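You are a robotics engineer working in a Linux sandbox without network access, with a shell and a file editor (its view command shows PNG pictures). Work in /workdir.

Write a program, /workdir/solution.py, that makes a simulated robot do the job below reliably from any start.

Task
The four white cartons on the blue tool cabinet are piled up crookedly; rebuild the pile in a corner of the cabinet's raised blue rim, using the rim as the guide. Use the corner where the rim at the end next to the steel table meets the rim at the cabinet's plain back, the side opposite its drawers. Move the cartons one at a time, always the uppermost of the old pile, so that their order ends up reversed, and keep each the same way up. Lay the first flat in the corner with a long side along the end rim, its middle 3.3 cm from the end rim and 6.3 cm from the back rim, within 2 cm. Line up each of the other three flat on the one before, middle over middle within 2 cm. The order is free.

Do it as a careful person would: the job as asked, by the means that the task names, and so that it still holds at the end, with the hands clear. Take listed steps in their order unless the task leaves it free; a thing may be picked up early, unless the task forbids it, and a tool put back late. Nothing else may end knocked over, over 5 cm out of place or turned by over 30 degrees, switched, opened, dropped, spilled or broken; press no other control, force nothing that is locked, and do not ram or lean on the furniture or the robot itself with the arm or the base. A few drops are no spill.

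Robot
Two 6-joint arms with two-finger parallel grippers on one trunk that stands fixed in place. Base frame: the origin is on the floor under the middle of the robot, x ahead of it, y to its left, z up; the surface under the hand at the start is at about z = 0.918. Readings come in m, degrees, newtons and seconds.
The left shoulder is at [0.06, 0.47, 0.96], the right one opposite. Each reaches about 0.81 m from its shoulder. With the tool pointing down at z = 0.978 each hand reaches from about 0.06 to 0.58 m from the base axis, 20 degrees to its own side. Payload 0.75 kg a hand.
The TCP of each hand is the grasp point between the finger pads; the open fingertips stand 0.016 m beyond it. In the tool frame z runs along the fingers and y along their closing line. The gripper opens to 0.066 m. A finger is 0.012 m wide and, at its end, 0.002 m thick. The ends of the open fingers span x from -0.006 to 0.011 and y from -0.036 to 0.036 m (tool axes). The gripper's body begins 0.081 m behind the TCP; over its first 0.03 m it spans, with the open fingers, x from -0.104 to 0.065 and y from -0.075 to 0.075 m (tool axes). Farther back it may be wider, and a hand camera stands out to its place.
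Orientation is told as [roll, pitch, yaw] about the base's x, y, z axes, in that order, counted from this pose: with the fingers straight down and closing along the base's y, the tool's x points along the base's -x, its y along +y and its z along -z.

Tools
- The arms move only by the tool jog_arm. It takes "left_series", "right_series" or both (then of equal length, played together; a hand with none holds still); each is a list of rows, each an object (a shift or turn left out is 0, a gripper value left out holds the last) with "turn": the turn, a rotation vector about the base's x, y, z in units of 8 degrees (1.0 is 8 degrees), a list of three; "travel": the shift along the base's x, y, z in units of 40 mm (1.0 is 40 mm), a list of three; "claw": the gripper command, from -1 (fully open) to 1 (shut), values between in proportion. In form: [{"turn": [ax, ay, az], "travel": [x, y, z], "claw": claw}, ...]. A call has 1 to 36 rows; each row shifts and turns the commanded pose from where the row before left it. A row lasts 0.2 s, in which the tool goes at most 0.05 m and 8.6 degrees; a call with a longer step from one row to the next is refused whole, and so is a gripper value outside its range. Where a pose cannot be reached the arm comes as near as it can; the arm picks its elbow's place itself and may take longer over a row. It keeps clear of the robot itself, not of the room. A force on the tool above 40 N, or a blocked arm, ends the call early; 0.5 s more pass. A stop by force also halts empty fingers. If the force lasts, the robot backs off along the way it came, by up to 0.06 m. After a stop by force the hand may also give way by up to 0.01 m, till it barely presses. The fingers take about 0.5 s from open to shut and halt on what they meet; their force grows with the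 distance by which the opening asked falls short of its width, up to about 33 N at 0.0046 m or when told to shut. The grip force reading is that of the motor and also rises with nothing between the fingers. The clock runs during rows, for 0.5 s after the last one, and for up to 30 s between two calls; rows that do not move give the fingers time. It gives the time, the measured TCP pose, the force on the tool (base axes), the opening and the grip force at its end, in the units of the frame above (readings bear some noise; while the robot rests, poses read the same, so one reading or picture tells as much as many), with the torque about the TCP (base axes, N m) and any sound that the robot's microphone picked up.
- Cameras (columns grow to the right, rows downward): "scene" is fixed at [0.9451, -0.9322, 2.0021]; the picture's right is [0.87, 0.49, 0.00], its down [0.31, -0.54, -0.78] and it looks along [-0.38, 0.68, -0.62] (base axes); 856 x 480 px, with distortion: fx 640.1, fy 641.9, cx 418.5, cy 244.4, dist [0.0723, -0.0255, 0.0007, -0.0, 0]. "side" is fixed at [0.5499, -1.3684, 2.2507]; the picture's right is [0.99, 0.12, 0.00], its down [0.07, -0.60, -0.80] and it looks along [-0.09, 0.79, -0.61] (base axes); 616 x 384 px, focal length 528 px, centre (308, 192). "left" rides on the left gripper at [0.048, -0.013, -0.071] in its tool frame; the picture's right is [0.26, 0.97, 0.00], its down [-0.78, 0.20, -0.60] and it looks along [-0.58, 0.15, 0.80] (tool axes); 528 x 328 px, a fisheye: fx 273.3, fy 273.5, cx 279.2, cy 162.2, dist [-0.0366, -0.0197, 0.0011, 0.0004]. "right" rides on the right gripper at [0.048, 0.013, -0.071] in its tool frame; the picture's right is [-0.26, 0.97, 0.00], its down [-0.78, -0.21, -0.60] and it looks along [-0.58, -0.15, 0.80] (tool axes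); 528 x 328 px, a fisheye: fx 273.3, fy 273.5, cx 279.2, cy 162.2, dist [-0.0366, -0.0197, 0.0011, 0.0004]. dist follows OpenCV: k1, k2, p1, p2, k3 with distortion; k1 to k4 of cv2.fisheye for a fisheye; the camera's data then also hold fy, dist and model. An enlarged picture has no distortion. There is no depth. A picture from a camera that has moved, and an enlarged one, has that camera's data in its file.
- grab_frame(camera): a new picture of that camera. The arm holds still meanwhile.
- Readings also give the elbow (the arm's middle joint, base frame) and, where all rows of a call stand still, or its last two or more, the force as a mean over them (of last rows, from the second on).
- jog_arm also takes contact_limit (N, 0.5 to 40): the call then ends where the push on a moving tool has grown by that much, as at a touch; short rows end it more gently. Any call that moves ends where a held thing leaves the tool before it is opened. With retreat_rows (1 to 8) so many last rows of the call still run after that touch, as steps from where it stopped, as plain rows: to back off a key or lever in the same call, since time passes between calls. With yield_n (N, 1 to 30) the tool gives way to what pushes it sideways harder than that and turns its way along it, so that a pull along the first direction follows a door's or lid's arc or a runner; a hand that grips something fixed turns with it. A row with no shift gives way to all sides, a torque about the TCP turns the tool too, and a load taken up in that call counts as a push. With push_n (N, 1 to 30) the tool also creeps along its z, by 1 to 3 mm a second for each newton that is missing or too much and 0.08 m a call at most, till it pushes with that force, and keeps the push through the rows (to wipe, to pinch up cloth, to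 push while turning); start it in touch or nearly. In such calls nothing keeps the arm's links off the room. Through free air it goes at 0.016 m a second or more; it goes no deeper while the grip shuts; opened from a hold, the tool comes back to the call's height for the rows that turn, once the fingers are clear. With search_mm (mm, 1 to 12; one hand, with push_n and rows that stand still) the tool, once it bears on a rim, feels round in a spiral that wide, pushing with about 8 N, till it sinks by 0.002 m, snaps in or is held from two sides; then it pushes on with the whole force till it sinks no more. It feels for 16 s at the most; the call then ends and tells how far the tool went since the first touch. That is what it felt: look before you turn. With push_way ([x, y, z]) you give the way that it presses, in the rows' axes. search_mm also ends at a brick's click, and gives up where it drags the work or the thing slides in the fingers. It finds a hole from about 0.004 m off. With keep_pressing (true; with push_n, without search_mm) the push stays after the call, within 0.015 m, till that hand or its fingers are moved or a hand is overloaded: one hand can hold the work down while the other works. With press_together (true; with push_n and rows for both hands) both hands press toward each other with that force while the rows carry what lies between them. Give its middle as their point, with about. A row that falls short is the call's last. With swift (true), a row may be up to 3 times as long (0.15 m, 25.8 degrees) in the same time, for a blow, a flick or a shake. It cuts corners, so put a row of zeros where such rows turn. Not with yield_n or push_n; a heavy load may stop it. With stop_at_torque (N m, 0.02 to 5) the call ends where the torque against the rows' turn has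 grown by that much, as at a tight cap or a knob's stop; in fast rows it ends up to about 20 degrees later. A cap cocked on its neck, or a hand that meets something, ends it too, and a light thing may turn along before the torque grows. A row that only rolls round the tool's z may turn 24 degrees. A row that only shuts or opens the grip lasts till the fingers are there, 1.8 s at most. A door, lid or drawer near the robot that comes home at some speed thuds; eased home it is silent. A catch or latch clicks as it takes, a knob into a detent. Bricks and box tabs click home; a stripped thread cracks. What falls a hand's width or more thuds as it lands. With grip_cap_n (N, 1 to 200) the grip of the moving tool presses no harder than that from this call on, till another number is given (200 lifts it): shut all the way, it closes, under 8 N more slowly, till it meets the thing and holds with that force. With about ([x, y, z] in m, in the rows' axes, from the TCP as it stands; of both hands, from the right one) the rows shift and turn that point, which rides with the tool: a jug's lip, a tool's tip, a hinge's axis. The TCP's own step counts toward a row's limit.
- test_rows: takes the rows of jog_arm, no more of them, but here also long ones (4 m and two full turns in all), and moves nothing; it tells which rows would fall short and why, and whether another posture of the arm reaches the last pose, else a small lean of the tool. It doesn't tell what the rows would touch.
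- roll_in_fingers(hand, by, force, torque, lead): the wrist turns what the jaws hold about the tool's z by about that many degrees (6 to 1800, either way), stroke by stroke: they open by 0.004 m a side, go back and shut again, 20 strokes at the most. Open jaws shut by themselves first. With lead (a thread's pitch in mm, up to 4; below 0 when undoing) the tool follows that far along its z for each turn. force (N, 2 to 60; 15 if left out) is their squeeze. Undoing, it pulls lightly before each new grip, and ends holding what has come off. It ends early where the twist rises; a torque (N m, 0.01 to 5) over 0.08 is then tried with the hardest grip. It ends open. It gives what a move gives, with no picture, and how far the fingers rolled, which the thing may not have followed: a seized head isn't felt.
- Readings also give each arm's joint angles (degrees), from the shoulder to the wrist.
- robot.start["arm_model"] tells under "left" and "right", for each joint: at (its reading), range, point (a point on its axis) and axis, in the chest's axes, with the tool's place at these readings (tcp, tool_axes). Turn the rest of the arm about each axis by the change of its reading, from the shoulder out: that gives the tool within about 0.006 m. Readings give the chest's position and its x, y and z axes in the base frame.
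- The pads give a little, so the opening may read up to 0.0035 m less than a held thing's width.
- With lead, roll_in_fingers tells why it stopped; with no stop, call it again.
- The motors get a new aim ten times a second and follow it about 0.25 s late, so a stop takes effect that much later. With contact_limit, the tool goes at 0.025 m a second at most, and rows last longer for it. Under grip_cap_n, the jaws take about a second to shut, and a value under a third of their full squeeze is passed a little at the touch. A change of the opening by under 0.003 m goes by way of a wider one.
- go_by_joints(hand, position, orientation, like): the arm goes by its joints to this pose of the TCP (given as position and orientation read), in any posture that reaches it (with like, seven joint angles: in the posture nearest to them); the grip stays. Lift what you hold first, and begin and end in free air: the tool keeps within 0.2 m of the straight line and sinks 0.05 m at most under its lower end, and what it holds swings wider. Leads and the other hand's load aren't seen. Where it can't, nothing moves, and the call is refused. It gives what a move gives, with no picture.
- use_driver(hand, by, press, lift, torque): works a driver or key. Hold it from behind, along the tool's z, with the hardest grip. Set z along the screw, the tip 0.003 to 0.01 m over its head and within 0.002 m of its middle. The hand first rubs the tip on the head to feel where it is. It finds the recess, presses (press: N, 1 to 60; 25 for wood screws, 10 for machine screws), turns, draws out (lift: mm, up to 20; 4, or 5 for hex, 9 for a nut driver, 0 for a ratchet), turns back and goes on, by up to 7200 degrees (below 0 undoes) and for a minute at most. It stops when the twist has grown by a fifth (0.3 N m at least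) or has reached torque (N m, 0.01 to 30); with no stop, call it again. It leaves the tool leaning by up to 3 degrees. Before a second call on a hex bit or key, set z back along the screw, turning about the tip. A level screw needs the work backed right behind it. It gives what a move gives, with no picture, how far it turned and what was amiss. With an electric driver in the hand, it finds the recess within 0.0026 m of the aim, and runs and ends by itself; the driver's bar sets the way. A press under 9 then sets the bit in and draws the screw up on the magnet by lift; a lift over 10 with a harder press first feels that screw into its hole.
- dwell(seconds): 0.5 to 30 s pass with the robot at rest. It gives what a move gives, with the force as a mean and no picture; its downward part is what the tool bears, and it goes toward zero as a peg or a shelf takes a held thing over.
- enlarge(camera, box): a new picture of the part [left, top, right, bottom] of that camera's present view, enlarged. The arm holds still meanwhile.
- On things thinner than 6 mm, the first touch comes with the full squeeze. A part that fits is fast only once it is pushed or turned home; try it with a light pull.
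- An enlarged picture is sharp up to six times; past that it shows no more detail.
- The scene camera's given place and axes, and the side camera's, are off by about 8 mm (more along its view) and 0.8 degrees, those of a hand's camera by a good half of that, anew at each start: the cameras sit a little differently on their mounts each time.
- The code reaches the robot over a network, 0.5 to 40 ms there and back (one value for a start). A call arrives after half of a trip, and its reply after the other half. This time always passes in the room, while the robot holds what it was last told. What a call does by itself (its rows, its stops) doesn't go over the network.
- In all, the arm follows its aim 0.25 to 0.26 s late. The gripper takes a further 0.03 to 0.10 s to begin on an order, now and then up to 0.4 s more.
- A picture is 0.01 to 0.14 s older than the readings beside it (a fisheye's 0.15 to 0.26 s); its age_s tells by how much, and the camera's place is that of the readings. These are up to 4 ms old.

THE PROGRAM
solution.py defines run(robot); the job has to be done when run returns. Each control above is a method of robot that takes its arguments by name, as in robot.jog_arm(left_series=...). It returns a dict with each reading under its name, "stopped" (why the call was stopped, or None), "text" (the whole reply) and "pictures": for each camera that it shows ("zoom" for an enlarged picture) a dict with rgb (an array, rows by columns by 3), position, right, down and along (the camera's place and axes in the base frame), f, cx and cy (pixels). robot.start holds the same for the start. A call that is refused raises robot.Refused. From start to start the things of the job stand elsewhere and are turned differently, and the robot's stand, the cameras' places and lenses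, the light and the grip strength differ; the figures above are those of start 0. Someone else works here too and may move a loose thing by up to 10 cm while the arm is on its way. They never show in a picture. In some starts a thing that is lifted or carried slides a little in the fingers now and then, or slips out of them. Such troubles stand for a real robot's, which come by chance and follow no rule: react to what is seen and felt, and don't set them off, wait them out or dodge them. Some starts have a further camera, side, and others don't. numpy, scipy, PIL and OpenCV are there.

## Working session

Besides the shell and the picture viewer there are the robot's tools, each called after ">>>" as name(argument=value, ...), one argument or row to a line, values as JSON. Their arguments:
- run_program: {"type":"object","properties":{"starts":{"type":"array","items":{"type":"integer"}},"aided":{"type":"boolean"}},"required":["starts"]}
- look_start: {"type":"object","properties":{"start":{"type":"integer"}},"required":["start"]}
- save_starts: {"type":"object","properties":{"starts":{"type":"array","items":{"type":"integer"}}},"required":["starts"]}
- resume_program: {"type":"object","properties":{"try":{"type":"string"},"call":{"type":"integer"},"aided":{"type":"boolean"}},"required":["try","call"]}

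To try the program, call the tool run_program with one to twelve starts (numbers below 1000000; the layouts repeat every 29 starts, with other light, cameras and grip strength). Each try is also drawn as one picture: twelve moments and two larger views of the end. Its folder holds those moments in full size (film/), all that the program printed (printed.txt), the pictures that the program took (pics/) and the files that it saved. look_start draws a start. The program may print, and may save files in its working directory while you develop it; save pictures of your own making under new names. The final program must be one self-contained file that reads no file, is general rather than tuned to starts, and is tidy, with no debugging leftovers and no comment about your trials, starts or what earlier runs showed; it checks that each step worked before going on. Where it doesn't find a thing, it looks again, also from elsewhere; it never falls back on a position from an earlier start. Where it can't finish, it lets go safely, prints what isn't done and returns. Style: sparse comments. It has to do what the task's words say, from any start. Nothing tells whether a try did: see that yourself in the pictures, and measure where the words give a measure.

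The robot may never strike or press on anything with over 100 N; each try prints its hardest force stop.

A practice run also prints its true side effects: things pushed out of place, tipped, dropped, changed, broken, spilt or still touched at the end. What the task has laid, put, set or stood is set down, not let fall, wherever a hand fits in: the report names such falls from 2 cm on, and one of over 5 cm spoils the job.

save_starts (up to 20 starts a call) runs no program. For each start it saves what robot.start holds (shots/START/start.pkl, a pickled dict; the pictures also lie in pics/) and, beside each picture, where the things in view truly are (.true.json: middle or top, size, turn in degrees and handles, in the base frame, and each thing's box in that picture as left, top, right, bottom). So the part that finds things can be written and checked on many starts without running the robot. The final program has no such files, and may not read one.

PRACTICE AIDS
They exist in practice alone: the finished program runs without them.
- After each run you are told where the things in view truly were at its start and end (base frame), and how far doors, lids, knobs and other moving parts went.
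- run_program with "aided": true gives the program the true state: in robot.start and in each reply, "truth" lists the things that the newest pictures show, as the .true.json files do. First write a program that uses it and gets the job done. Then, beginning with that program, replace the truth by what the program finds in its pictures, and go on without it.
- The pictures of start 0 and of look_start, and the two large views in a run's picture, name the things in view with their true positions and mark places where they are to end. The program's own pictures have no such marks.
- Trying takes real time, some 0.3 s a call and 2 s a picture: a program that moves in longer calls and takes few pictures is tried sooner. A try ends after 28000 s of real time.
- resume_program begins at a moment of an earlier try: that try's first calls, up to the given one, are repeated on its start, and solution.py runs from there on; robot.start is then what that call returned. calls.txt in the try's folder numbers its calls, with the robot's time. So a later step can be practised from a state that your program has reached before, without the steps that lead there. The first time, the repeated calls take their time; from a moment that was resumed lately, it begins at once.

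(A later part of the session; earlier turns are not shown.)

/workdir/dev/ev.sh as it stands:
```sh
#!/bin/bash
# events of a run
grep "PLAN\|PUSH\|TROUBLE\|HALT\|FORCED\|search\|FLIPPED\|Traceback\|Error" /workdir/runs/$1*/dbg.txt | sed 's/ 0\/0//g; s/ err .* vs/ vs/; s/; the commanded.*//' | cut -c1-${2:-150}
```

>>> run_program(
  starts=[206,211,213,219,221,222,223,226,228,229,230,231],
)

```text
start 206: the program ran to its end; ended at 210 s after 182 calls; force stops 0; side effects: none; picture: runs/023_start206/film.png
truly, at the start (base frame, m): white carton middle [0.495, -0.117, 1.03], turned -95.0 degrees; tool cabinet top top [0.5, 0.18, 0.89], turned 90.0 degrees; white carton middle [0.485, -0.112, 0.99], turned -74.0 degrees; white carton middle [0.496, -0.117, 0.95], turned -108.0 degrees; white carton middle [0.49, -0.117, 0.91], turned -90.0 degrees; spray cleaner trigger middle [0.34, -0.507, 1.143], turned to -0.0 degrees (shut 0.0, open 20.0); spray cleaner middle [0.34, -0.47, 1.053], turned 90.0 degrees; drain jug middle [0.49, -0.46, 0.99], turned 90.0 degrees
truly, at the end (base frame, m): white carton middle [0.341, -0.121, 0.91], turned -90.0 degrees; tool cabinet top top [0.5, 0.18, 0.89], turned 90.0 degrees; white carton middle [0.342, -0.12, 0.95], turned -89.0 degrees; white carton middle [0.34, -0.119, 0.99], turned -89.0 degrees; white carton middle [0.342, -0.115, 1.03], turned -91.0 degrees; spray cleaner trigger middle [0.34, -0.507, 1.143], turned to -0.0 degrees (shut 0.0, open 20.0); spray cleaner middle [0.34, -0.47, 1.053], turned 90.0 degrees; drain jug middle [0.49, -0.46, 0.99], turned 90.0 degrees
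truly, parts that move: spray cleaner trigger turns from 0 (shut) to 20 (open) degrees: -0 at the start, -0 to -0 on the way, -0 at the end; top tool cabinet drawer slides from 0 (shut) to 375 (open) mm: 0 at the start, 0 to 0 on the way, 0 at the end; main switch turns from 0 (shut) to 90 (open) degrees: 90 at the start, 90 to 90 on the way, 90 at the end; second tool cabinet drawer slides from 0 (shut) to 375 (open) mm: 0 at the start, 0 to 0 on the way, 0 at the end; third tool cabinet drawer slides from 0 (shut) to 375 (open) mm: 0 at the start, 0 to 0 on the way, 0 at the end
Done: the four cartons are piled in the corner.

start 211: the program ran to its end; ended at 213 s after 177 calls; force stops 0; side effects: none; picture: runs/023_start211/film.png
truly, at the start (base frame, m): white carton middle [0.394, 0.04, 1.03], turned -95.0 degrees; tool cabinet top top [0.5, 0.18, 0.89], turned 90.0 degrees; white carton middle [0.384, 0.045, 0.99], turned -74.0 degrees; white carton middle [0.395, 0.04, 0.95], turned -108.0 degrees; white carton middle [0.389, 0.04, 0.91], turned -90.0 degrees; spray cleaner trigger middle [0.34, -0.507, 1.143], turned to -0.0 degrees (shut 0.0, open 20.0); spray cleaner middle [0.34, -0.47, 1.053], turned 90.0 degrees; drain jug middle [0.49, -0.46, 0.99], turned 90.0 degrees; ink pad middle [0.335, -0.7, 0.926], turned 90.0 degrees; sponge middle [0.495, -0.625, 0.934]; rubber stamp middle [0.34, -0.83, 0.957], turned 90.0 degrees; batch record pad middle [0.485, -0.78, 0.921], turned 90.0 degrees
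truly, at the end (base frame, m): white carton middle [0.341, -0.121, 0.91], turned -89.0 degrees; tool cabinet top top [0.5, 0.18, 0.89], turned 90.0 degrees; white carton middle [0.343, -0.12, 0.95], turned -89.0 degrees; white carton middle [0.342, -0.115, 0.99], turned -89.0 degrees; white carton middle [0.343, -0.12, 1.03], turned -89.0 degrees; spray cleaner trigger middle [0.34, -0.507, 1.143], turned to -0.0 degrees (shut 0.0, open 20.0); spray cleaner middle [0.34, -0.47, 1.053], turned 90.0 degrees; drain jug middle [0.49, -0.46, 0.99], turned 90.0 degrees
truly, parts that move: spray cleaner trigger turns from 0 (shut) to 20 (open) degrees: -0 at the start, -0 to -0 on the way, -0 at the end; top tool cabinet drawer slides from 0 (shut) to 375 (open) mm: 0 at the start, 0 to 0 on the way, 0 at the end; second tool cabinet drawer slides from 0 (shut) to 375 (open) mm: 0 at the start, 0 to 0 on the way, 0 at the end; third tool cabinet drawer slides from 0 (shut) to 375 (open) mm: 0 at the start, 0 to 0 on the way, 0 at the end
Done: the four cartons are piled in the corner.

start 213: the program ran to its end; ended at 390 s after 267 calls; force stops 0; side effects: none; picture: runs/023_start213/film.png
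truly, at the start (base frame, m): white carton middle [0.495, -0.001, 1.03], turned -95.0 degrees; tool cabinet top top [0.5, 0.18, 0.89], turned 90.0 degrees; white carton middle [0.485, 0.004, 0.99], turned -74.0 degrees; white carton middle [0.496, -0.001, 0.95], turned -108.0 degrees; white carton middle [0.49, -0.001, 0.91], turned -90.0 degrees; spray cleaner middle [0.34, -0.47, 1.053], turned 90.0 degrees; spray cleaner trigger middle [0.34, -0.507, 1.143], turned to -0.0 degrees (shut 0.0, open 20.0)
truly, at the end (base frame, m): white carton middle [0.339, -0.117, 0.91], turned -89.0 degrees; tool cabinet top top [0.5, 0.18, 0.89], turned 90.0 degrees; white carton middle [0.343, -0.116, 0.95], turned -90.0 degrees; white carton middle [0.343, -0.121, 0.99], turned 91.0 degrees; white carton middle [0.342, -0.122, 1.03], turned -90.0 degrees; spray cleaner trigger middle [0.34, -0.507, 1.143], turned to -0.0 degrees (shut 0.0, open 20.0); spray cleaner middle [0.34, -0.47, 1.053], turned 90.0 degrees; drain jug middle [0.49, -0.46, 0.99], turned 90.0 degrees
truly, parts that move: spray cleaner trigger turns from 0 (shut) to 20 (open) degrees: -0 at the start, -0 to -0 on the way, -0 at the end; top tool cabinet drawer slides from 0 (shut) to 375 (open) mm: 0 at the start, 0 to 0 on the way, 0 at the end; second tool cabinet drawer slides from 0 (shut) to 375 (open) mm: 0 at the start, 0 to 0 on the way, 0 at the end; third tool cabinet drawer slides from 0 (shut) to 375 (open) mm: 0 at the start, 0 to 0 on the way, 0 at the end; fourth tool cabinet drawer slides from 0 (shut) to 375 (open) mm: 0 at the start, 0 to 0 on the way, 0 at the end
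Looking again, since the right arm was stopped in row 11 (right hand): the held thing left the tool; the commanded pose is now the measured one.
Looking again, since the right arm was stopped in row 10 (right hand): the held thing left the tool; the commanded pose is now the measured one.
Done: the four cartons are piled in the corner.

start 219: the program ran to its end; ended at 439 s after 376 calls; force stops 0; side effects: none; picture: runs/023_start219/film.png
truly, at the start (base frame, m): white carton middle [0.545, 0.046, 1.03], turned -95.0 degrees; tool cabinet top top [0.55, 0.23, 0.89], turned 90.0 degrees; white carton middle [0.535, 0.051, 0.99], turned -74.0 degrees; white carton middle [0.546, 0.046, 0.95], turned -108.0 degrees; white carton middle [0.54, 0.046, 0.91], turned -90.0 degrees; spray cleaner trigger middle [0.39, -0.457, 1.143], turned to -0.0 degrees (shut 0.0, open 20.0); spray cleaner middle [0.39, -0.42, 1.053], turned 90.0 degrees; drain jug middle [0.54, -0.41, 0.99], turned 90.0 degrees; ink pad middle [0.385, -0.65, 0.926], turned 90.0 degrees; sponge middle [0.545, -0.575, 0.934]; rubber stamp middle [0.39, -0.78, 0.957], turned 90.0 degrees; batch record pad middle [0.535, -0.73, 0.921], turned 90.0 degrees
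truly, at the end (base frame, m): white carton middle [0.392, -0.071, 0.91], turned -90.0 degrees; tool cabinet top top [0.55, 0.23, 0.89], turned 90.0 degrees; white carton middle [0.391, -0.068, 0.95], turned -91.0 degrees; white carton middle [0.391, -0.07, 0.99], turned -90.0 degrees; white carton middle [0.458, 0.095, 0.91], turned -53.0 degrees; spray cleaner trigger middle [0.39, -0.457, 1.143], turned to -0.0 degrees (shut 0.0, open 20.0); spray cleaner middle [0.39, -0.42, 1.053], turned 90.0 degrees
truly, parts that move: spray cleaner trigger turns from 0 (shut) to 20 (open) degrees: -0 at the start, -0 to -0 on the way, -0 at the end; top tool cabinet drawer slides from 0 (shut) to 375 (open) mm: 0 at the start, 0 to 0 on the way, 0 at the end; second tool cabinet drawer slides from 0 (shut) to 375 (open) mm: 0 at the start, 0 to 0 on the way, 0 at the end; third tool cabinet drawer slides from 0 (shut) to 375 (open) mm: 0 at the start, 0 to 0 on the way, 0 at the end; main switch turns from 0 (shut) to 90 (open) degrees: 90 at the start, 90 to 90 on the way, 90 at the end
Looking again, since a carton is not where it was.
Looking again, since the right arm was stopped in row 9 (right hand): the held thing left the tool; the commanded pose is now the measured one.
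Looking again, since the carton is not seen between the fingers.
Looking again, since the carton is not seen between the fingers.
Looking again, since the carton is not seen between the fingers.
Looking again, since the carton is not seen between the fingers.
Looking again, since the carton is not seen between the fingers.
Looking again, since the carton is not seen between the fingers.
Looking again, since the carton is not seen between the fingers.
Looking again, since the carton is not seen between the fingers.
Looking again, since the carton is not seen between the fingers.
Looking again, since the carton is not seen between the fingers.
Looking again, since the carton is not seen between the fingers.
Looking again, since the carton is not seen between the fingers.
Not done: too much went wrong. Only 3 of the four cartons are piled in the corner.

start 221: the program ran to its end; ended at 264 s after 218 calls; force stops 0; side effects: none; picture: runs/023_start221/film.png
truly, at the start (base frame, m): white carton middle [0.528, -0.01, 1.03], turned -95.0 degrees; tool cabinet top top [0.5, 0.13, 0.89], turned 90.0 degrees; white carton middle [0.518, -0.005, 0.99], turned -74.0 degrees; white carton middle [0.529, -0.01, 0.95], turned -108.0 degrees; white carton middle [0.523, -0.01, 0.91], turned -90.0 degrees
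truly, at the end (base frame, m): white carton middle [0.34, -0.169, 0.91], turned -89.0 degrees; tool cabinet top top [0.5, 0.13, 0.89], turned 90.0 degrees; white carton middle [0.347, -0.166, 0.95], turned -89.0 degrees; white carton middle [0.344, -0.168, 0.99], turned 91.0 degrees; white carton middle [0.343, -0.17, 1.03], turned -89.0 degrees; spray cleaner middle [0.34, -0.52, 1.053], turned 90.0 degrees; drain jug middle [0.49, -0.51, 0.99], turned 90.0 degrees
truly, parts that move: spray cleaner trigger turns from 0 (shut) to 20 (open) degrees: -0 at the start, -0 to -0 on the way, -0 at the end; top tool cabinet drawer slides from 0 (shut) to 375 (open) mm: 0 at the start, 0 to 0 on the way, 0 at the end; second tool cabinet drawer slides from 0 (shut) to 375 (open) mm: 0 at the start, 0 to 0 on the way, 0 at the end
Done: the four cartons are piled in the corner.

start 222: the program ran to its end; ended at 267 s after 201 calls; force stops 0; side effects: none; picture: runs/023_start222/film.png
truly, at the start (base frame, m): white carton middle [0.411, 0.04, 1.03], turned -95.0 degrees; tool cabinet top top [0.5, 0.18, 0.89], turned 90.0 degrees; white carton middle [0.401, 0.045, 0.99], turned -74.0 degrees; white carton middle [0.412, 0.04, 0.95], turned -108.0 degrees; white carton middle [0.406, 0.04, 0.91], turned -90.0 degrees; spray cleaner middle [0.34, -0.47, 1.053], turned 90.0 degrees; spray cleaner trigger middle [0.34, -0.507, 1.143], turned to -0.0 degrees (shut 0.0, open 20.0)
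truly, at the end (base frame, m): white carton middle [0.34, -0.118, 0.91], turned -90.0 degrees; tool cabinet top top [0.5, 0.18, 0.89], turned 90.0 degrees; white carton middle [0.345, -0.119, 0.95], turned -89.0 degrees; white carton middle [0.343, -0.118, 0.99], turned -89.0 degrees; white carton middle [0.343, -0.12, 1.03], turned -89.0 degrees; spray cleaner trigger middle [0.34, -0.507, 1.143], turned to -0.0 degrees (shut 0.0, open 20.0); spray cleaner middle [0.34, -0.47, 1.053], turned 90.0 degrees; drain jug middle [0.49, -0.46, 0.99], turned 90.0 degrees
truly, parts that move: spray cleaner trigger turns from 0 (shut) to 20 (open) degrees: -0 at the start, -0 to -0 on the way, -0 at the end; top tool cabinet drawer slides from 0 (shut) to 375 (open) mm: 0 at the start, 0 to 0 on the way, 0 at the end; second tool cabinet drawer slides from 0 (shut) to 375 (open) mm: 0 at the start, 0 to 0 on the way, 0 at the end; third tool cabinet drawer slides from 0 (shut) to 375 (open) mm: 0 at the start, 0 to 0 on the way, 0 at the end; fourth tool cabinet drawer slides from 0 (shut) to 375 (open) mm: 0 at the start, 0 to 0 on the way, 0 at the end
Looking again, since a carton has left the fingers.
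Looking again, since the right arm was stopped in row 1 (right hand): the held thing left the tool; the commanded pose is now the measured one.
Done: the four cartons are piled in the corner.

start 223: the program ran to its end; ended at 241 s after 200 calls; force stops 0; side effects: none; picture: runs/023_start223/film.png
truly, at the start (base frame, m): white carton middle [0.495, -0.047, 1.03], turned -95.0 degrees; tool cabinet top top [0.5, 0.23, 0.89], turned 90.0 degrees; white carton middle [0.485, -0.042, 0.99], turned -74.0 degrees; white carton middle [0.496, -0.047, 0.95], turned -108.0 degrees; white carton middle [0.49, -0.047, 0.91], turned -90.0 degrees; spray cleaner trigger middle [0.34, -0.457, 1.143], turned to -0.0 degrees (shut 0.0, open 20.0); spray cleaner middle [0.34, -0.42, 1.053], turned 90.0 degrees; drain jug middle [0.49, -0.41, 0.99], turned 90.0 degrees
truly, at the end (base frame, m): white carton middle [0.341, -0.07, 0.91], turned -89.0 degrees; tool cabinet top top [0.5, 0.23, 0.89], turned 90.0 degrees; white carton middle [0.342, -0.067, 0.95], turned -90.0 degrees; white carton middle [0.342, -0.071, 0.99], turned -90.0 degrees; white carton middle [0.341, -0.071, 1.03], turned -89.0 degrees; spray cleaner trigger middle [0.34, -0.457, 1.143], turned to -0.0 degrees (shut 0.0, open 20.0); spray cleaner middle [0.34, -0.42, 1.053], turned 90.0 degrees; drain jug middle [0.49, -0.41, 0.99], turned 90.0 degrees; ink pad middle [0.335, -0.65, 0.926], turned 90.0 degrees
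truly, parts that move: spray cleaner trigger turns from 0 (shut) to 20 (open) degrees: -0 at the start, -0 to -0 on the way, -0 at the end; top tool cabinet drawer slides from 0 (shut) to 375 (open) mm: 0 at the start, 0 to 0 on the way, 0 at the end; second tool cabinet drawer slides from 0 (shut) to 375 (open) mm: 0 at the start, 0 to 0 on the way, 0 at the end; main switch turns from 0 (shut) to 90 (open) degrees: 90 at the start, 90 to 90 on the way, 90 at the end
Looking again, since the right arm was stopped in row 8 (right hand): the held thing left the tool; the commanded pose is now the measured one.
Done: the four cartons are piled in the corner.

start 226: the program ran to its end; ended at 201 s after 177 calls; force stops 0; side effects: none; picture: runs/023_start226/film.png
truly, at the start (base frame, m): white carton middle [0.599, 0.14, 1.03], turned -95.0 degrees; tool cabinet top top [0.55, 0.28, 0.89], turned 90.0 degrees; white carton middle [0.589, 0.145, 0.99], turned -74.0 degrees; white carton middle [0.6, 0.14, 0.95], turned -108.0 degrees; white carton middle [0.594, 0.14, 0.91], turned -90.0 degrees; spray cleaner trigger middle [0.39, -0.407, 1.143], turned to -0.0 degrees (shut 0.0, open 20.0); spray cleaner middle [0.39, -0.37, 1.053], turned 90.0 degrees; ink pad middle [0.385, -0.6, 0.926], turned 90.0 degrees; drain jug middle [0.54, -0.36, 0.99], turned 90.0 degrees; sponge middle [0.545, -0.525, 0.934]; rubber stamp middle [0.39, -0.73, 0.957], turned 90.0 degrees; batch record pad middle [0.535, -0.68, 0.921], turned 90.0 degrees
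truly, at the end (base frame, m): white carton middle [0.39, -0.018, 0.91], turned -91.0 degrees; tool cabinet top top [0.55, 0.28, 0.89], turned 90.0 degrees; white carton middle [0.391, -0.013, 0.95], turned -90.0 degrees; white carton middle [0.391, -0.016, 0.99], turned -90.0 degrees; white carton middle [0.393, -0.015, 1.03], turned -90.0 degrees; spray cleaner trigger middle [0.39, -0.407, 1.143], turned to -0.0 degrees (shut 0.0, open 20.0); spray cleaner middle [0.39, -0.37, 1.053], turned 90.0 degrees; ink pad middle [0.385, -0.6, 0.926], turned 90.0 degrees; drain jug middle [0.54, -0.36, 0.99], turned 90.0 degrees
truly, parts that move: spray cleaner trigger turns from 0 (shut) to 20 (open) degrees: -0 at the start, -0 to -0 on the way, -0 at the end; top tool cabinet drawer slides from 0 (shut) to 375 (open) mm: 0 at the start, 0 to 0 on the way, 0 at the end; second tool cabinet drawer slides from 0 (shut) to 375 (open) mm: 0 at the start, 0 to 0 on the way, 0 at the end; third tool cabinet drawer slides from 0 (shut) to 375 (open) mm: 0 at the start, 0 to 0 on the way, 0 at the end; fourth tool cabinet drawer slides from 0 (shut) to 375 (open) mm: 0 at the start, 0 to 0 on the way, 0 at the end
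Done: the four cartons are piled in the corner.

start 228: the program ran to its end; ended at 451 s after 339 calls; force stops 0; side effects: none; picture: runs/023_start228/film.png
truly, at the start (base frame, m): white carton middle [0.495, 0.123, 1.03], turned -95.0 degrees; tool cabinet top top [0.5, 0.18, 0.89], turned 90.0 degrees; white carton middle [0.485, 0.128, 0.99], turned -74.0 degrees; white carton middle [0.496, 0.123, 0.95], turned -108.0 degrees; white carton middle [0.49, 0.123, 0.91], turned -90.0 degrees; spray cleaner trigger middle [0.34, -0.507, 1.143], turned to -0.0 degrees (shut 0.0, open 20.0); spray cleaner middle [0.34, -0.47, 1.053], turned 90.0 degrees; drain jug middle [0.49, -0.46, 0.99], turned 90.0 degrees; ink pad middle [0.335, -0.7, 0.926], turned 90.0 degrees; sponge middle [0.495, -0.625, 0.934]; rubber stamp middle [0.34, -0.83, 0.957], turned 90.0 degrees; batch record pad middle [0.485, -0.78, 0.921], turned 90.0 degrees
truly, at the end (base frame, m): white carton middle [0.34, -0.12, 0.91], turned -90.0 degrees; tool cabinet top top [0.5, 0.18, 0.89], turned 90.0 degrees; white carton middle [0.342, -0.116, 0.95], turned -90.0 degrees; white carton middle [0.343, -0.12, 0.99], turned -88.0 degrees; white carton middle [0.341, -0.116, 1.03], turned -90.0 degrees; spray cleaner trigger middle [0.34, -0.507, 1.143], turned to -0.0 degrees (shut 0.0, open 20.0); spray cleaner middle [0.34, -0.47, 1.053], turned 90.0 degrees; drain jug middle [0.49, -0.46, 0.99], turned 90.0 degrees
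truly, parts that move: spray cleaner trigger turns from 0 (shut) to 20 (open) degrees: -0 at the start, -0 to -0 on the way, -0 at the end; top tool cabinet drawer slides from 0 (shut) to 375 (open) mm: 0 at the start, 0 to 0 on the way, 0 at the end; second tool cabinet drawer slides from 0 (shut) to 375 (open) mm: 0 at the start, 0 to 0 on the way, 0 at the end; third tool cabinet drawer slides from 0 (shut) to 375 (open) mm: 0 at the start, 0 to 0 on the way, 0 at the end; fourth tool cabinet drawer slides from 0 (shut) to 375 (open) mm: 0 at the start, 0 to 0 on the way, 0 at the end
Looking again, since the right arm was stopped in row 8 (right hand): the held thing left the tool; the commanded pose is now the measured one.
Done: the four cartons are piled in the corner.

start 229: the program ran to its end; ended at 464 s after 335 calls; force stops 0; side effects: none; picture: runs/023_start229/film.png
truly, at the start (base frame, m): white carton middle [0.613, -0.01, 1.03], turned -95.0 degrees; tool cabinet top top [0.5, 0.13, 0.89], turned 90.0 degrees; white carton middle [0.603, -0.005, 0.99], turned -74.0 degrees; white carton middle [0.614, -0.01, 0.95], turned -108.0 degrees; white carton middle [0.608, -0.01, 0.91], turned -90.0 degrees; spray cleaner middle [0.34, -0.52, 1.053], turned 90.0 degrees; spray cleaner trigger middle [0.34, -0.557, 1.143], turned to -0.0 degrees (shut 0.0, open 20.0); drain jug middle [0.49, -0.51, 0.99], turned 90.0 degrees
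truly, at the end (base frame, m): white carton middle [0.341, -0.169, 0.91], turned -89.0 degrees; tool cabinet top top [0.5, 0.13, 0.89], turned 90.0 degrees; white carton middle [0.341, -0.169, 0.95], turned 91.0 degrees; white carton middle [0.343, -0.17, 0.99], turned -89.0 degrees; white carton middle [0.341, -0.166, 1.03], turned -89.0 degrees; spray cleaner trigger middle [0.34, -0.557, 1.143], turned to -0.0 degrees (shut 0.0, open 20.0); spray cleaner middle [0.34, -0.52, 1.053], turned 90.0 degrees; drain jug middle [0.49, -0.51, 0.99], turned 90.0 degrees
truly, parts that move: spray cleaner trigger turns from 0 (shut) to 20 (open) degrees: -0 at the start, -0 to -0 on the way, -0 at the end; top tool cabinet drawer slides from 0 (shut) to 375 (open) mm: 0 at the start, 0 to 0 on the way, 0 at the end; second tool cabinet drawer slides from 0 (shut) to 375 (open) mm: 0 at the start, 0 to 0 on the way, 0 at the end; third tool cabinet drawer slides from 0 (shut) to 375 (open) mm: 0 at the start, 0 to 0 on the way, 0 at the end; fourth tool cabinet drawer slides from 0 (shut) to 375 (open) mm: 0 at the start, 0 to 0 on the way, 0 at the end
Looking again, since the right arm was stopped in row 8 (right hand): the held thing left the tool; the commanded pose is now the measured one.
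Looking again, since the fingers did not get round the carton.
Looking again, since the right arm was stopped in row 16 (right hand): the held thing left the tool; the commanded pose is now the measured one.
Looking again, since a carton has moved.
Done: the four cartons are piled in the corner.

start 230: the program ran to its end; ended at 357 s after 290 calls; force stops 0; side effects: none; picture: runs/023_start230/film.png
truly, at the start (base frame, m): white carton middle [0.545, 0.0, 1.03], turned -95.0 degrees; tool cabinet top top [0.55, 0.18, 0.89], turned 90.0 degrees; white carton middle [0.535, 0.005, 0.99], turned -74.0 degrees; white carton middle [0.546, 0.0, 0.95], turned -108.0 degrees; white carton middle [0.54, 0.0, 0.91], turned -90.0 degrees; spray cleaner middle [0.39, -0.47, 1.053], turned 90.0 degrees
truly, at the end (base frame, m): white carton middle [0.39, -0.12, 0.91], turned -90.0 degrees; tool cabinet top top [0.55, 0.18, 0.89], turned 90.0 degrees; white carton middle [0.393, -0.119, 0.95], turned -89.0 degrees; white carton middle [0.392, -0.12, 0.99], turned 91.0 degrees; white carton middle [0.393, -0.121, 1.03], turned -89.0 degrees; spray cleaner trigger middle [0.39, -0.507, 1.143], turned to -0.0 degrees (shut 0.0, open 20.0); spray cleaner middle [0.39, -0.47, 1.053], turned 90.0 degrees
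truly, parts that move: top tool cabinet drawer slides from 0 (shut) to 375 (open) mm: 0 at the start, 0 to 0 on the way, 0 at the end; second tool cabinet drawer slides from 0 (shut) to 375 (open) mm: 0 at the start, 0 to 0 on the way, 0 at the end; third tool cabinet drawer slides from 0 (shut) to 375 (open) mm: 0 at the start, 0 to 0 on the way, 0 at the end; spray cleaner trigger turns from 0 (shut) to 20 (open) degrees: -0 at the start, -0 to -0 on the way, -0 at the end
Looking again, since the carton is not seen between the fingers.
Looking again, since the carton is not seen between the fingers.
Done: the four cartons are piled in the corner.

start 231: the program ran to its end; ended at 613 s after 392 calls; force stops 0; side effects: none; picture: runs/023_start231/film.png
truly, at the start (base frame, m): white carton middle [0.495, 0.079, 1.03], turned -95.0 degrees; tool cabinet top top [0.5, 0.18, 0.89], turned 90.0 degrees; white carton middle [0.485, 0.084, 0.99], turned -74.0 degrees; white carton middle [0.496, 0.079, 0.95], turned -108.0 degrees; white carton middle [0.49, 0.079, 0.91], turned -90.0 degrees; spray cleaner trigger middle [0.34, -0.507, 1.143], turned to -0.0 degrees (shut 0.0, open 20.0); spray cleaner middle [0.34, -0.47, 1.053], turned 90.0 degrees; drain jug middle [0.49, -0.46, 0.99], turned 90.0 degrees; ink pad middle [0.335, -0.7, 0.926], turned 90.0 degrees; sponge middle [0.495, -0.625, 0.934]; rubber stamp middle [0.34, -0.83, 0.957], turned 90.0 degrees; batch record pad middle [0.485, -0.78, 0.921], turned 90.0 degrees
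truly, at the end (base frame, m): white carton middle [0.34, -0.12, 0.91], turned -90.0 degrees; tool cabinet top top [0.5, 0.18, 0.89], turned 90.0 degrees; white carton middle [0.343, -0.117, 0.95], turned -89.0 degrees; white carton middle [0.343, -0.117, 0.99], turned 91.0 degrees; white carton middle [0.342, -0.114, 1.03], turned -88.0 degrees; spray cleaner trigger middle [0.34, -0.507, 1.143], turned to -0.0 degrees (shut 0.0, open 20.0); spray cleaner middle [0.34, -0.47, 1.053], turned 90.0 degrees; drain jug middle [0.49, -0.46, 0.99], turned 90.0 degrees
truly, parts that move: spray cleaner trigger turns from 0 (shut) to 20 (open) degrees: -0 at the start, -0 to -0 on the way, -0 at the end; top tool cabinet drawer slides from 0 (shut) to 375 (open) mm: 0 at the start, 0 to 0 on the way, 0 at the end; second tool cabinet drawer slides from 0 (shut) to 375 (open) mm: 0 at the start, 0 to 0 on the way, 0 at the end; third tool cabinet drawer slides from 0 (shut) to 375 (open) mm: 0 at the start, 0 to 0 on the way, 0 at the end; fourth tool cabinet drawer slides from 0 (shut) to 375 (open) mm: 0 at the start, 0 to 0 on the way, 0 at the end
Looking again, since the left arm was stopped in row 8 (left hand): the held thing left the tool; the commanded pose is now the measured one.
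Looking again, since the right arm was stopped in row 11 (right hand): the held thing left the tool; the commanded pose is now the measured one.
Looking again, since a carton is not where it was.
Done: the four cartons are piled in the corner.
```

```bash
cd /workdir; dev/ev.sh 023_start219 130 | head -24; grep -n -m1 -B8 -A14 "not seen between" runs/023_start219/dbg.txt | cut -c1-170; echo; dev/ev.sh 023_start230 130;  grep -n -m1 -B5 -A14 "not seen between" runs/023_start230/dbg.txt | cut -c1-170; cat dev/replay.py
```

```text
[  6   6.3] PLAN 0.9s #0 left grip 50/10/0/15 from 0.546 0.044 1.030 -5 U to 0.393 -0.070 0.910 0 U direct
[  9  15.6] PLAN 0.1s #0 left grip 50/10/0/15 from 0.546 0.044 1.030 -5 U to 0.393 -0.070 0.910 0 U direct
[ 53  62.9] PLAN 0.8s #1 left grip 50/0/-5/21 from 0.536 0.049 0.990 16 U to 0.393 -0.070 0.950 0 U direct
[ 93 105.2] PLAN 0.6s #2 left grip 50/0/-5/21 from 0.547 0.044 0.950 162 U to 0.393 -0.070 0.990 -180 U direct
[133 147.6] PLAN 1.0s #3 left grip 40/0/0/21 from 0.541 0.044 0.910 0 U to 0.450 0.093 0.910 30 U RELAY
[138 153.9] TROUBLE a carton is not where it was
[144 161.9] search 13.5s 99/249 91/60 78/90 87/121 | 92/254 88/48 93/49 94/65 | 99/137 90/98 80/150 87/206 | 99/73 56/115 89/117 9
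[144 161.9] PLAN FAIL 2.3s None
[144 161.9] PLAN 0.2s #2 right grip 40/0/0/21 from 0.392 -0.070 0.990 180 U to 0.450 0.093 0.910 -135 U RELAY
[147 183.1] PLAN 0.2s #2 right grip 40/0/0/21 from 0.392 -0.070 0.990 180 U to 0.450 0.093 0.910 -135 U RELAY
[184 222.4] PLAN 0.1s #3 right grip 45/-40/0/15 from 0.545 -0.023 0.910 10 U to 0.590 -0.042 0.910 15 U RELAY
[221 260.8] PLAN 0.1s #2 right grip 40/0/0/21 from 0.453 0.092 0.910 -135 U to 0.393 -0.070 0.990 -180 U direct
[240 286.2] TROUBLE the right arm was stopped in row 9 (right hand): the held thing left the tool
[247 294.4] search 18.6s   
[247 294.4] PLAN 0.1s #2 right grip 35/-10/0/21 from 0.445 0.077 0.910 -136 U to 0.393 -0.070 0.990 -180 U direct
[288 355.4] PLAN 0.0s #3 right grip 40/-10/0/21 from 0.591 -0.043 0.910 16 U to 0.393 -0.070 1.030 0 U direct
[305 377.5] TROUBLE the carton is not seen between the fingers
[310 386.0] TROUBLE the carton is not seen between the fingers
[315 389.6] TROUBLE the carton is not seen between the fingers
[320 392.4] TROUBLE the carton is not seen between the fingers
[331 403.7] TROUBLE the carton is not seen between the fingers
[336 407.0] TROUBLE the carton is not seen between the fingers
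[341 409.7] TROUBLE the carton is not seen between the fingers
[346 412.5] TROUBLE the carton is not seen between the fingers
273-[297 366.9]    centred 0.2 mm in 0
274-[298 368.8]    follow right by 4 1 -11 miss -0.5 0.2 3.5 rot 0.3 -0.3 0.0 bend 38 n 1
275-[298 368.8]    centred 0.6 mm in 0
276-[299 371.1]    follow right by 6 2 -19 miss -0.3 -0.5 -4.2 rot -0.2 0.4 0.2 bend 38 n 1
277-[301 372.1] watch 0.2s 99/10 0/0 0/0 0/0 95/102  err 0.2 0.8 -1.4 r -1.7 -0.6 -0.4  
278-[301 372.1]    centred 0.5 mm in 0
279-[302 373.8] claw 1.0 gap 0.0585
280-[303 376.5]    follow right by 0 0 30 miss 1.1 0.2 -2.7 rot 0.0 0.0 -0.3 bend 33 n 1
281:[305 377.5] TROUBLE the carton is not seen between the fingers
282-[305 377.5] watch_load FAIL 0.4s 0/0 0/0 0/0 0/0 52/76  err 0.2 0.5 -1.4 r -1.7 -0.6 -0.6  
283-[306 385.0]    follow right by -176 136 3 miss -0.7 -0.7 1.8 rot -0.2 -0.2 0.2 bend 40 n 6
284-[310 386.0] TROUBLE the carton is not seen between the fingers
285-[310 386.0] watch_load FAIL 0.4s 0/0 0/0 0/0 0/0 30/74  err 1.0 -0.2 -0.8 r -1.4 -1.2 -0.6  
286-[311 388.6]    follow right by 0 1 -2 miss 1.4 1.7 -2.7 rot 0.1 0.4 -0.1 bend 46 n 1
287-[315 389.6] TROUBLE the carton is not seen between the fingers
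288-[315 389.6] watch_load FAIL 0.4s 0/0 0/0 0/0 0/0 44/80  err -0.0 0.1 -2.8 r -1.7 -0.8 -0.2  
289-[316 391.4]    follow right by -1 -2 3 miss -0.3 -0.3 -2.2 rot -0.1 0.3 0.0 bend 47 n 1
290-[320 392.4] TROUBLE the carton is not seen between the fingers
291-[320 392.4] watch_load FAIL 0.4s 0/0 0/0 0/0 0/0 41/84  err -0.0 0.1 -2.8 r -1.7 -0.8 -0.2  
292-[321 395.0]    follow right by 1 -0 2 miss 1.3 -1.8 2.1 rot -0.1 -0.6 -0.1 bend 41 n 1
293-[325 396.0]    label  E~41 
294-[325 396.0] watch_load 1.6s 100/16 0/0 0/0 0/0 60/57 | 99/23 99/110 97/165 93/243 48/67 | 99/97 80/82 94/72 93/32 70/139  err 15.4 10.6 -24.0 r -1.6 -4.4 -2.4  
295-[326 399.4]    follow right by -3 -1 7 miss 0.0 1.6 -2.0 rot -0.3 0.3 0.3 bend 48 n 1

[  6   6.0] PLAN 0.8s #0 right grip 60/20/5/15 from 0.555 -0.003 1.030 176 U to 0.403 -0.124 0.910 -180 U direct
[  9  15.0] PLAN 1.0s #0 right grip 60/20/5/15 from 0.555 -0.003 1.030 176 U to 0.403 -0.124 0.910 -180 U direct
[ 52  63.8] PLAN 0.1s #1 right grip 45/10/0/21 from 0.546 0.001 0.990 16 U to 0.403 -0.124 0.950 0 U direct
[ 92 106.7] PLAN 1.4s #2 left grip 45/10/0/21 from 0.557 -0.004 0.950 162 U to 0.425 0.107 0.910 75 U RELAY
[ 96 117.6] PLAN 1.6s #2 left grip 45/0/0/21 from 0.557 -0.004 0.950 162 U to 0.425 0.107 0.910 75 U RELAY
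[133 163.6] PLAN 0.1s #2 right grip 45/0/0/21 from 0.425 0.110 0.910 75 U to 0.403 -0.124 0.990 0 U direct
[174 212.6] PLAN 0.0s #3 right grip 50/10/0/21 from 0.551 -0.004 0.910 1 U to 0.403 -0.124 1.030 0 U direct
[191 234.5] TROUBLE the carton is not seen between the fingers
[211 258.2] search 1.8s   
[211 258.2] PLAN 0.1s #3 right grip 45/0/0/21 from 0.495 0.006 0.910 1 U to 0.403 -0.124 1.030 0 U direct
[229 283.6] TROUBLE the carton is not seen between the fingers
[250 309.2] search 1.7s   
[250 309.2] PLAN 0.1s #3 right grip 40/0/0/21 from 0.461 0.006 0.910 2 U to 0.403 -0.124 1.030 0 U direct
[290 357.2] search 1.4s   
160-[185 228.3]    follow right by 6 -0 -12 miss -0.3 -0.5 0.4 rot -0.2 -0.1 0.2 bend 41 n 1
161-[187 229.3] watch 0.3s 100/21 0/0 0/0 0/0 73/79  err 8.2 -8.5 -1.5 r 0.1 0.6 0.6  
162-[187 229.3]    centred -1.4 mm in 0
163-[188 231.4] claw 1.0 gap 0.0581
164-[189 233.5]    follow right by 0 0 30 miss 0.3 -0.2 -3.6 rot -0.2 0.2 0.1 bend 38 n 1
165:[191 234.5] TROUBLE the carton is not seen between the fingers
166-[191 234.5] watch_load FAIL 0.2s 0/0 0/0 0/0 0/0 55/58  err 8.3 -8.3 -1.5 r 0.1 0.6 0.7  
167-[192 236.8]    follow right by -56 14 4 miss 1.0 -0.4 0.4 rot 0.2 -0.2 -0.2 bend 47 n 1
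168-[196 237.8]    label  E~39 
169-[196 237.8] watch_load 0.7s 100/24 36/32 100/18 100/1 65/77 | 96/131 97/84 99/142 93/191 59/158 | 99/72 44/18 91/27 90/44 92/135  err 8.6 -6.5 -2.0 r -0.4 0.5 1.4  
170-[197 240.3]    follow right by -1 -1 -17 miss -0.4 -0.6 3.9 rot 0.1 0.1 0.0 bend 48 n 1
171-[199 241.3] watch_load 0.3s 100/19 71/36 100/16 0/0 61/58  err 7.2 -2.1 -3.2 r -0.8 0.1 0.4  
172-[200 243.9]    follow right by 0 0 -19 miss -0.8 -0.9 0.7 rot -0.2 -0.1 0.3 bend 50 n 1
173-[201 245.4]    follow right by 0 0 -4 miss 0.9 0.6 4.2 rot -0.0 -0.5 -0.0 bend 50 n 1
174-[202 246.7] claw -1.0 gap 0.0657
175-[203 249.4]    follow right by -29 0 61 miss 1.7 1.8 -3.9 rot -0.2 0.0 -0.0 bend 49 n 3
176-[207 250.4]    label 0.82 0.79 U 
177-[207 250.4] watch 1.2s 96/66 49/40 92/44 99/15 86/85 | 100/128 93/88 97/142 97/191 86/211 | 99/94 77/62 88/57 95/46 86/162  err 10.4 -5.2 -2.6 r -0.2 1.1 0.2  
178-[208 253.9]    follow right by 0 0 50 miss 0.3 1.9 -0.0 rot 0.2 -0.0 -0.0 bend 41 n 1
179-[209 258.2]    follow right by -316 -381 132 miss 1.0 -0.8 19.6 rot 1.6 -1.0 -0.7 bend 88 n 1
"""Replays a recorded run through the current sources as far as the calls agree in kind."""
from dev.tools import *
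import os,re
from PIL import Image
class Diverged(BaseException): pass
class Fake:
    replay=True
    class Refused(Exception): pass
    def __init__(s,run):
        s.dir=glob.glob(f'/workdir/runs/{run}*')[0]
        s.log=pickle.load(open(s.dir+'/rec.pkl','rb'))['log']; s.i=0
        s.files={}
        for f in sorted(glob.glob(s.dir+'/pics/*.json')):
            if 'true' in f: continue
            s.files.setdefault(re.sub(r'^\d+_','',os.path.basename(f))[:-5],[]).append(f[:-5]+'.png')
        s.used={}
        s.paths={}
        for i,(n,k,r) in enumerate(s.log):
            for c in r['pictures']:
                j=s.used.get(c,0); s.used[c]=j+1
                s.paths[i,c]=s.files[c][j] if j<len(s.files[c]) else None
        s.start=s.reply(0)
    def reply(s,i):
        r=dict(s.log[i][2]); r['pictures']={c:dict(p,rgb=np.array(Image.open(s.paths[i,c]).convert('RGB'))) for c,p in r['pictures'].items()}
        return r
    def __getattr__(s,n):
        def call(**k):
            s.i+=1
            if s.i>=len(s.log) or s.log[s.i][0]!=n: raise Diverged((s.i,n,s.log[s.i][0] if s.i<len(s.log) else None))
            return s.reply(s.i)
        return call
def debug_module(src=None,verbose=1):
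    if src:
        m=types.ModuleType('S'); exec(compile(open(src).read(),src,'exec'),m.__dict__); m.VERBOSE=verbose; return m
    m=load(); m.VERBOSE=verbose
    exec(compile(open('/workdir/dev/debug_tail.py').read(),'/workdir/dev/debug_tail.py','exec'),m.__dict__)
    return m
```

```bash
cd /workdir; ls; ls src dev; wc -l src/*.py; ls tries 2>/dev/null | tail -15
```

```text
__pycache__
build
dev
pics
py
runs
shots
solution.py
src
src_v1
src_v2
src_v3
src_v4
start0
view
dev:
_a.py
_e.py
debug_tail.py
e1.py
ed.py
ev.sh
exp1.py
exp2.py
kin.py
replay.py
t_band.py
t_cam.py
t_depth.py
t_err.py
t_err2.py
t_force.py
t_land.py
t_land2.py
t_land3.py
t_miss.py
t_plan.py
t_route.py
t_sag.py
t_sag2.py
t_sheet.py
t_slide.py
t_stats.py
t_survey.py
t_tight.py
t_tilt.py
t_tumble.py
tools.py

src:
p1_vision.py
p2_arm.py
p3_scene.py
p4_plan.py
p5_job.py
  618 src/p1_vision.py
  227 src/p2_arm.py
  228 src/p3_scene.py
  318 src/p4_plan.py
  311 src/p5_job.py
 1702 total
```

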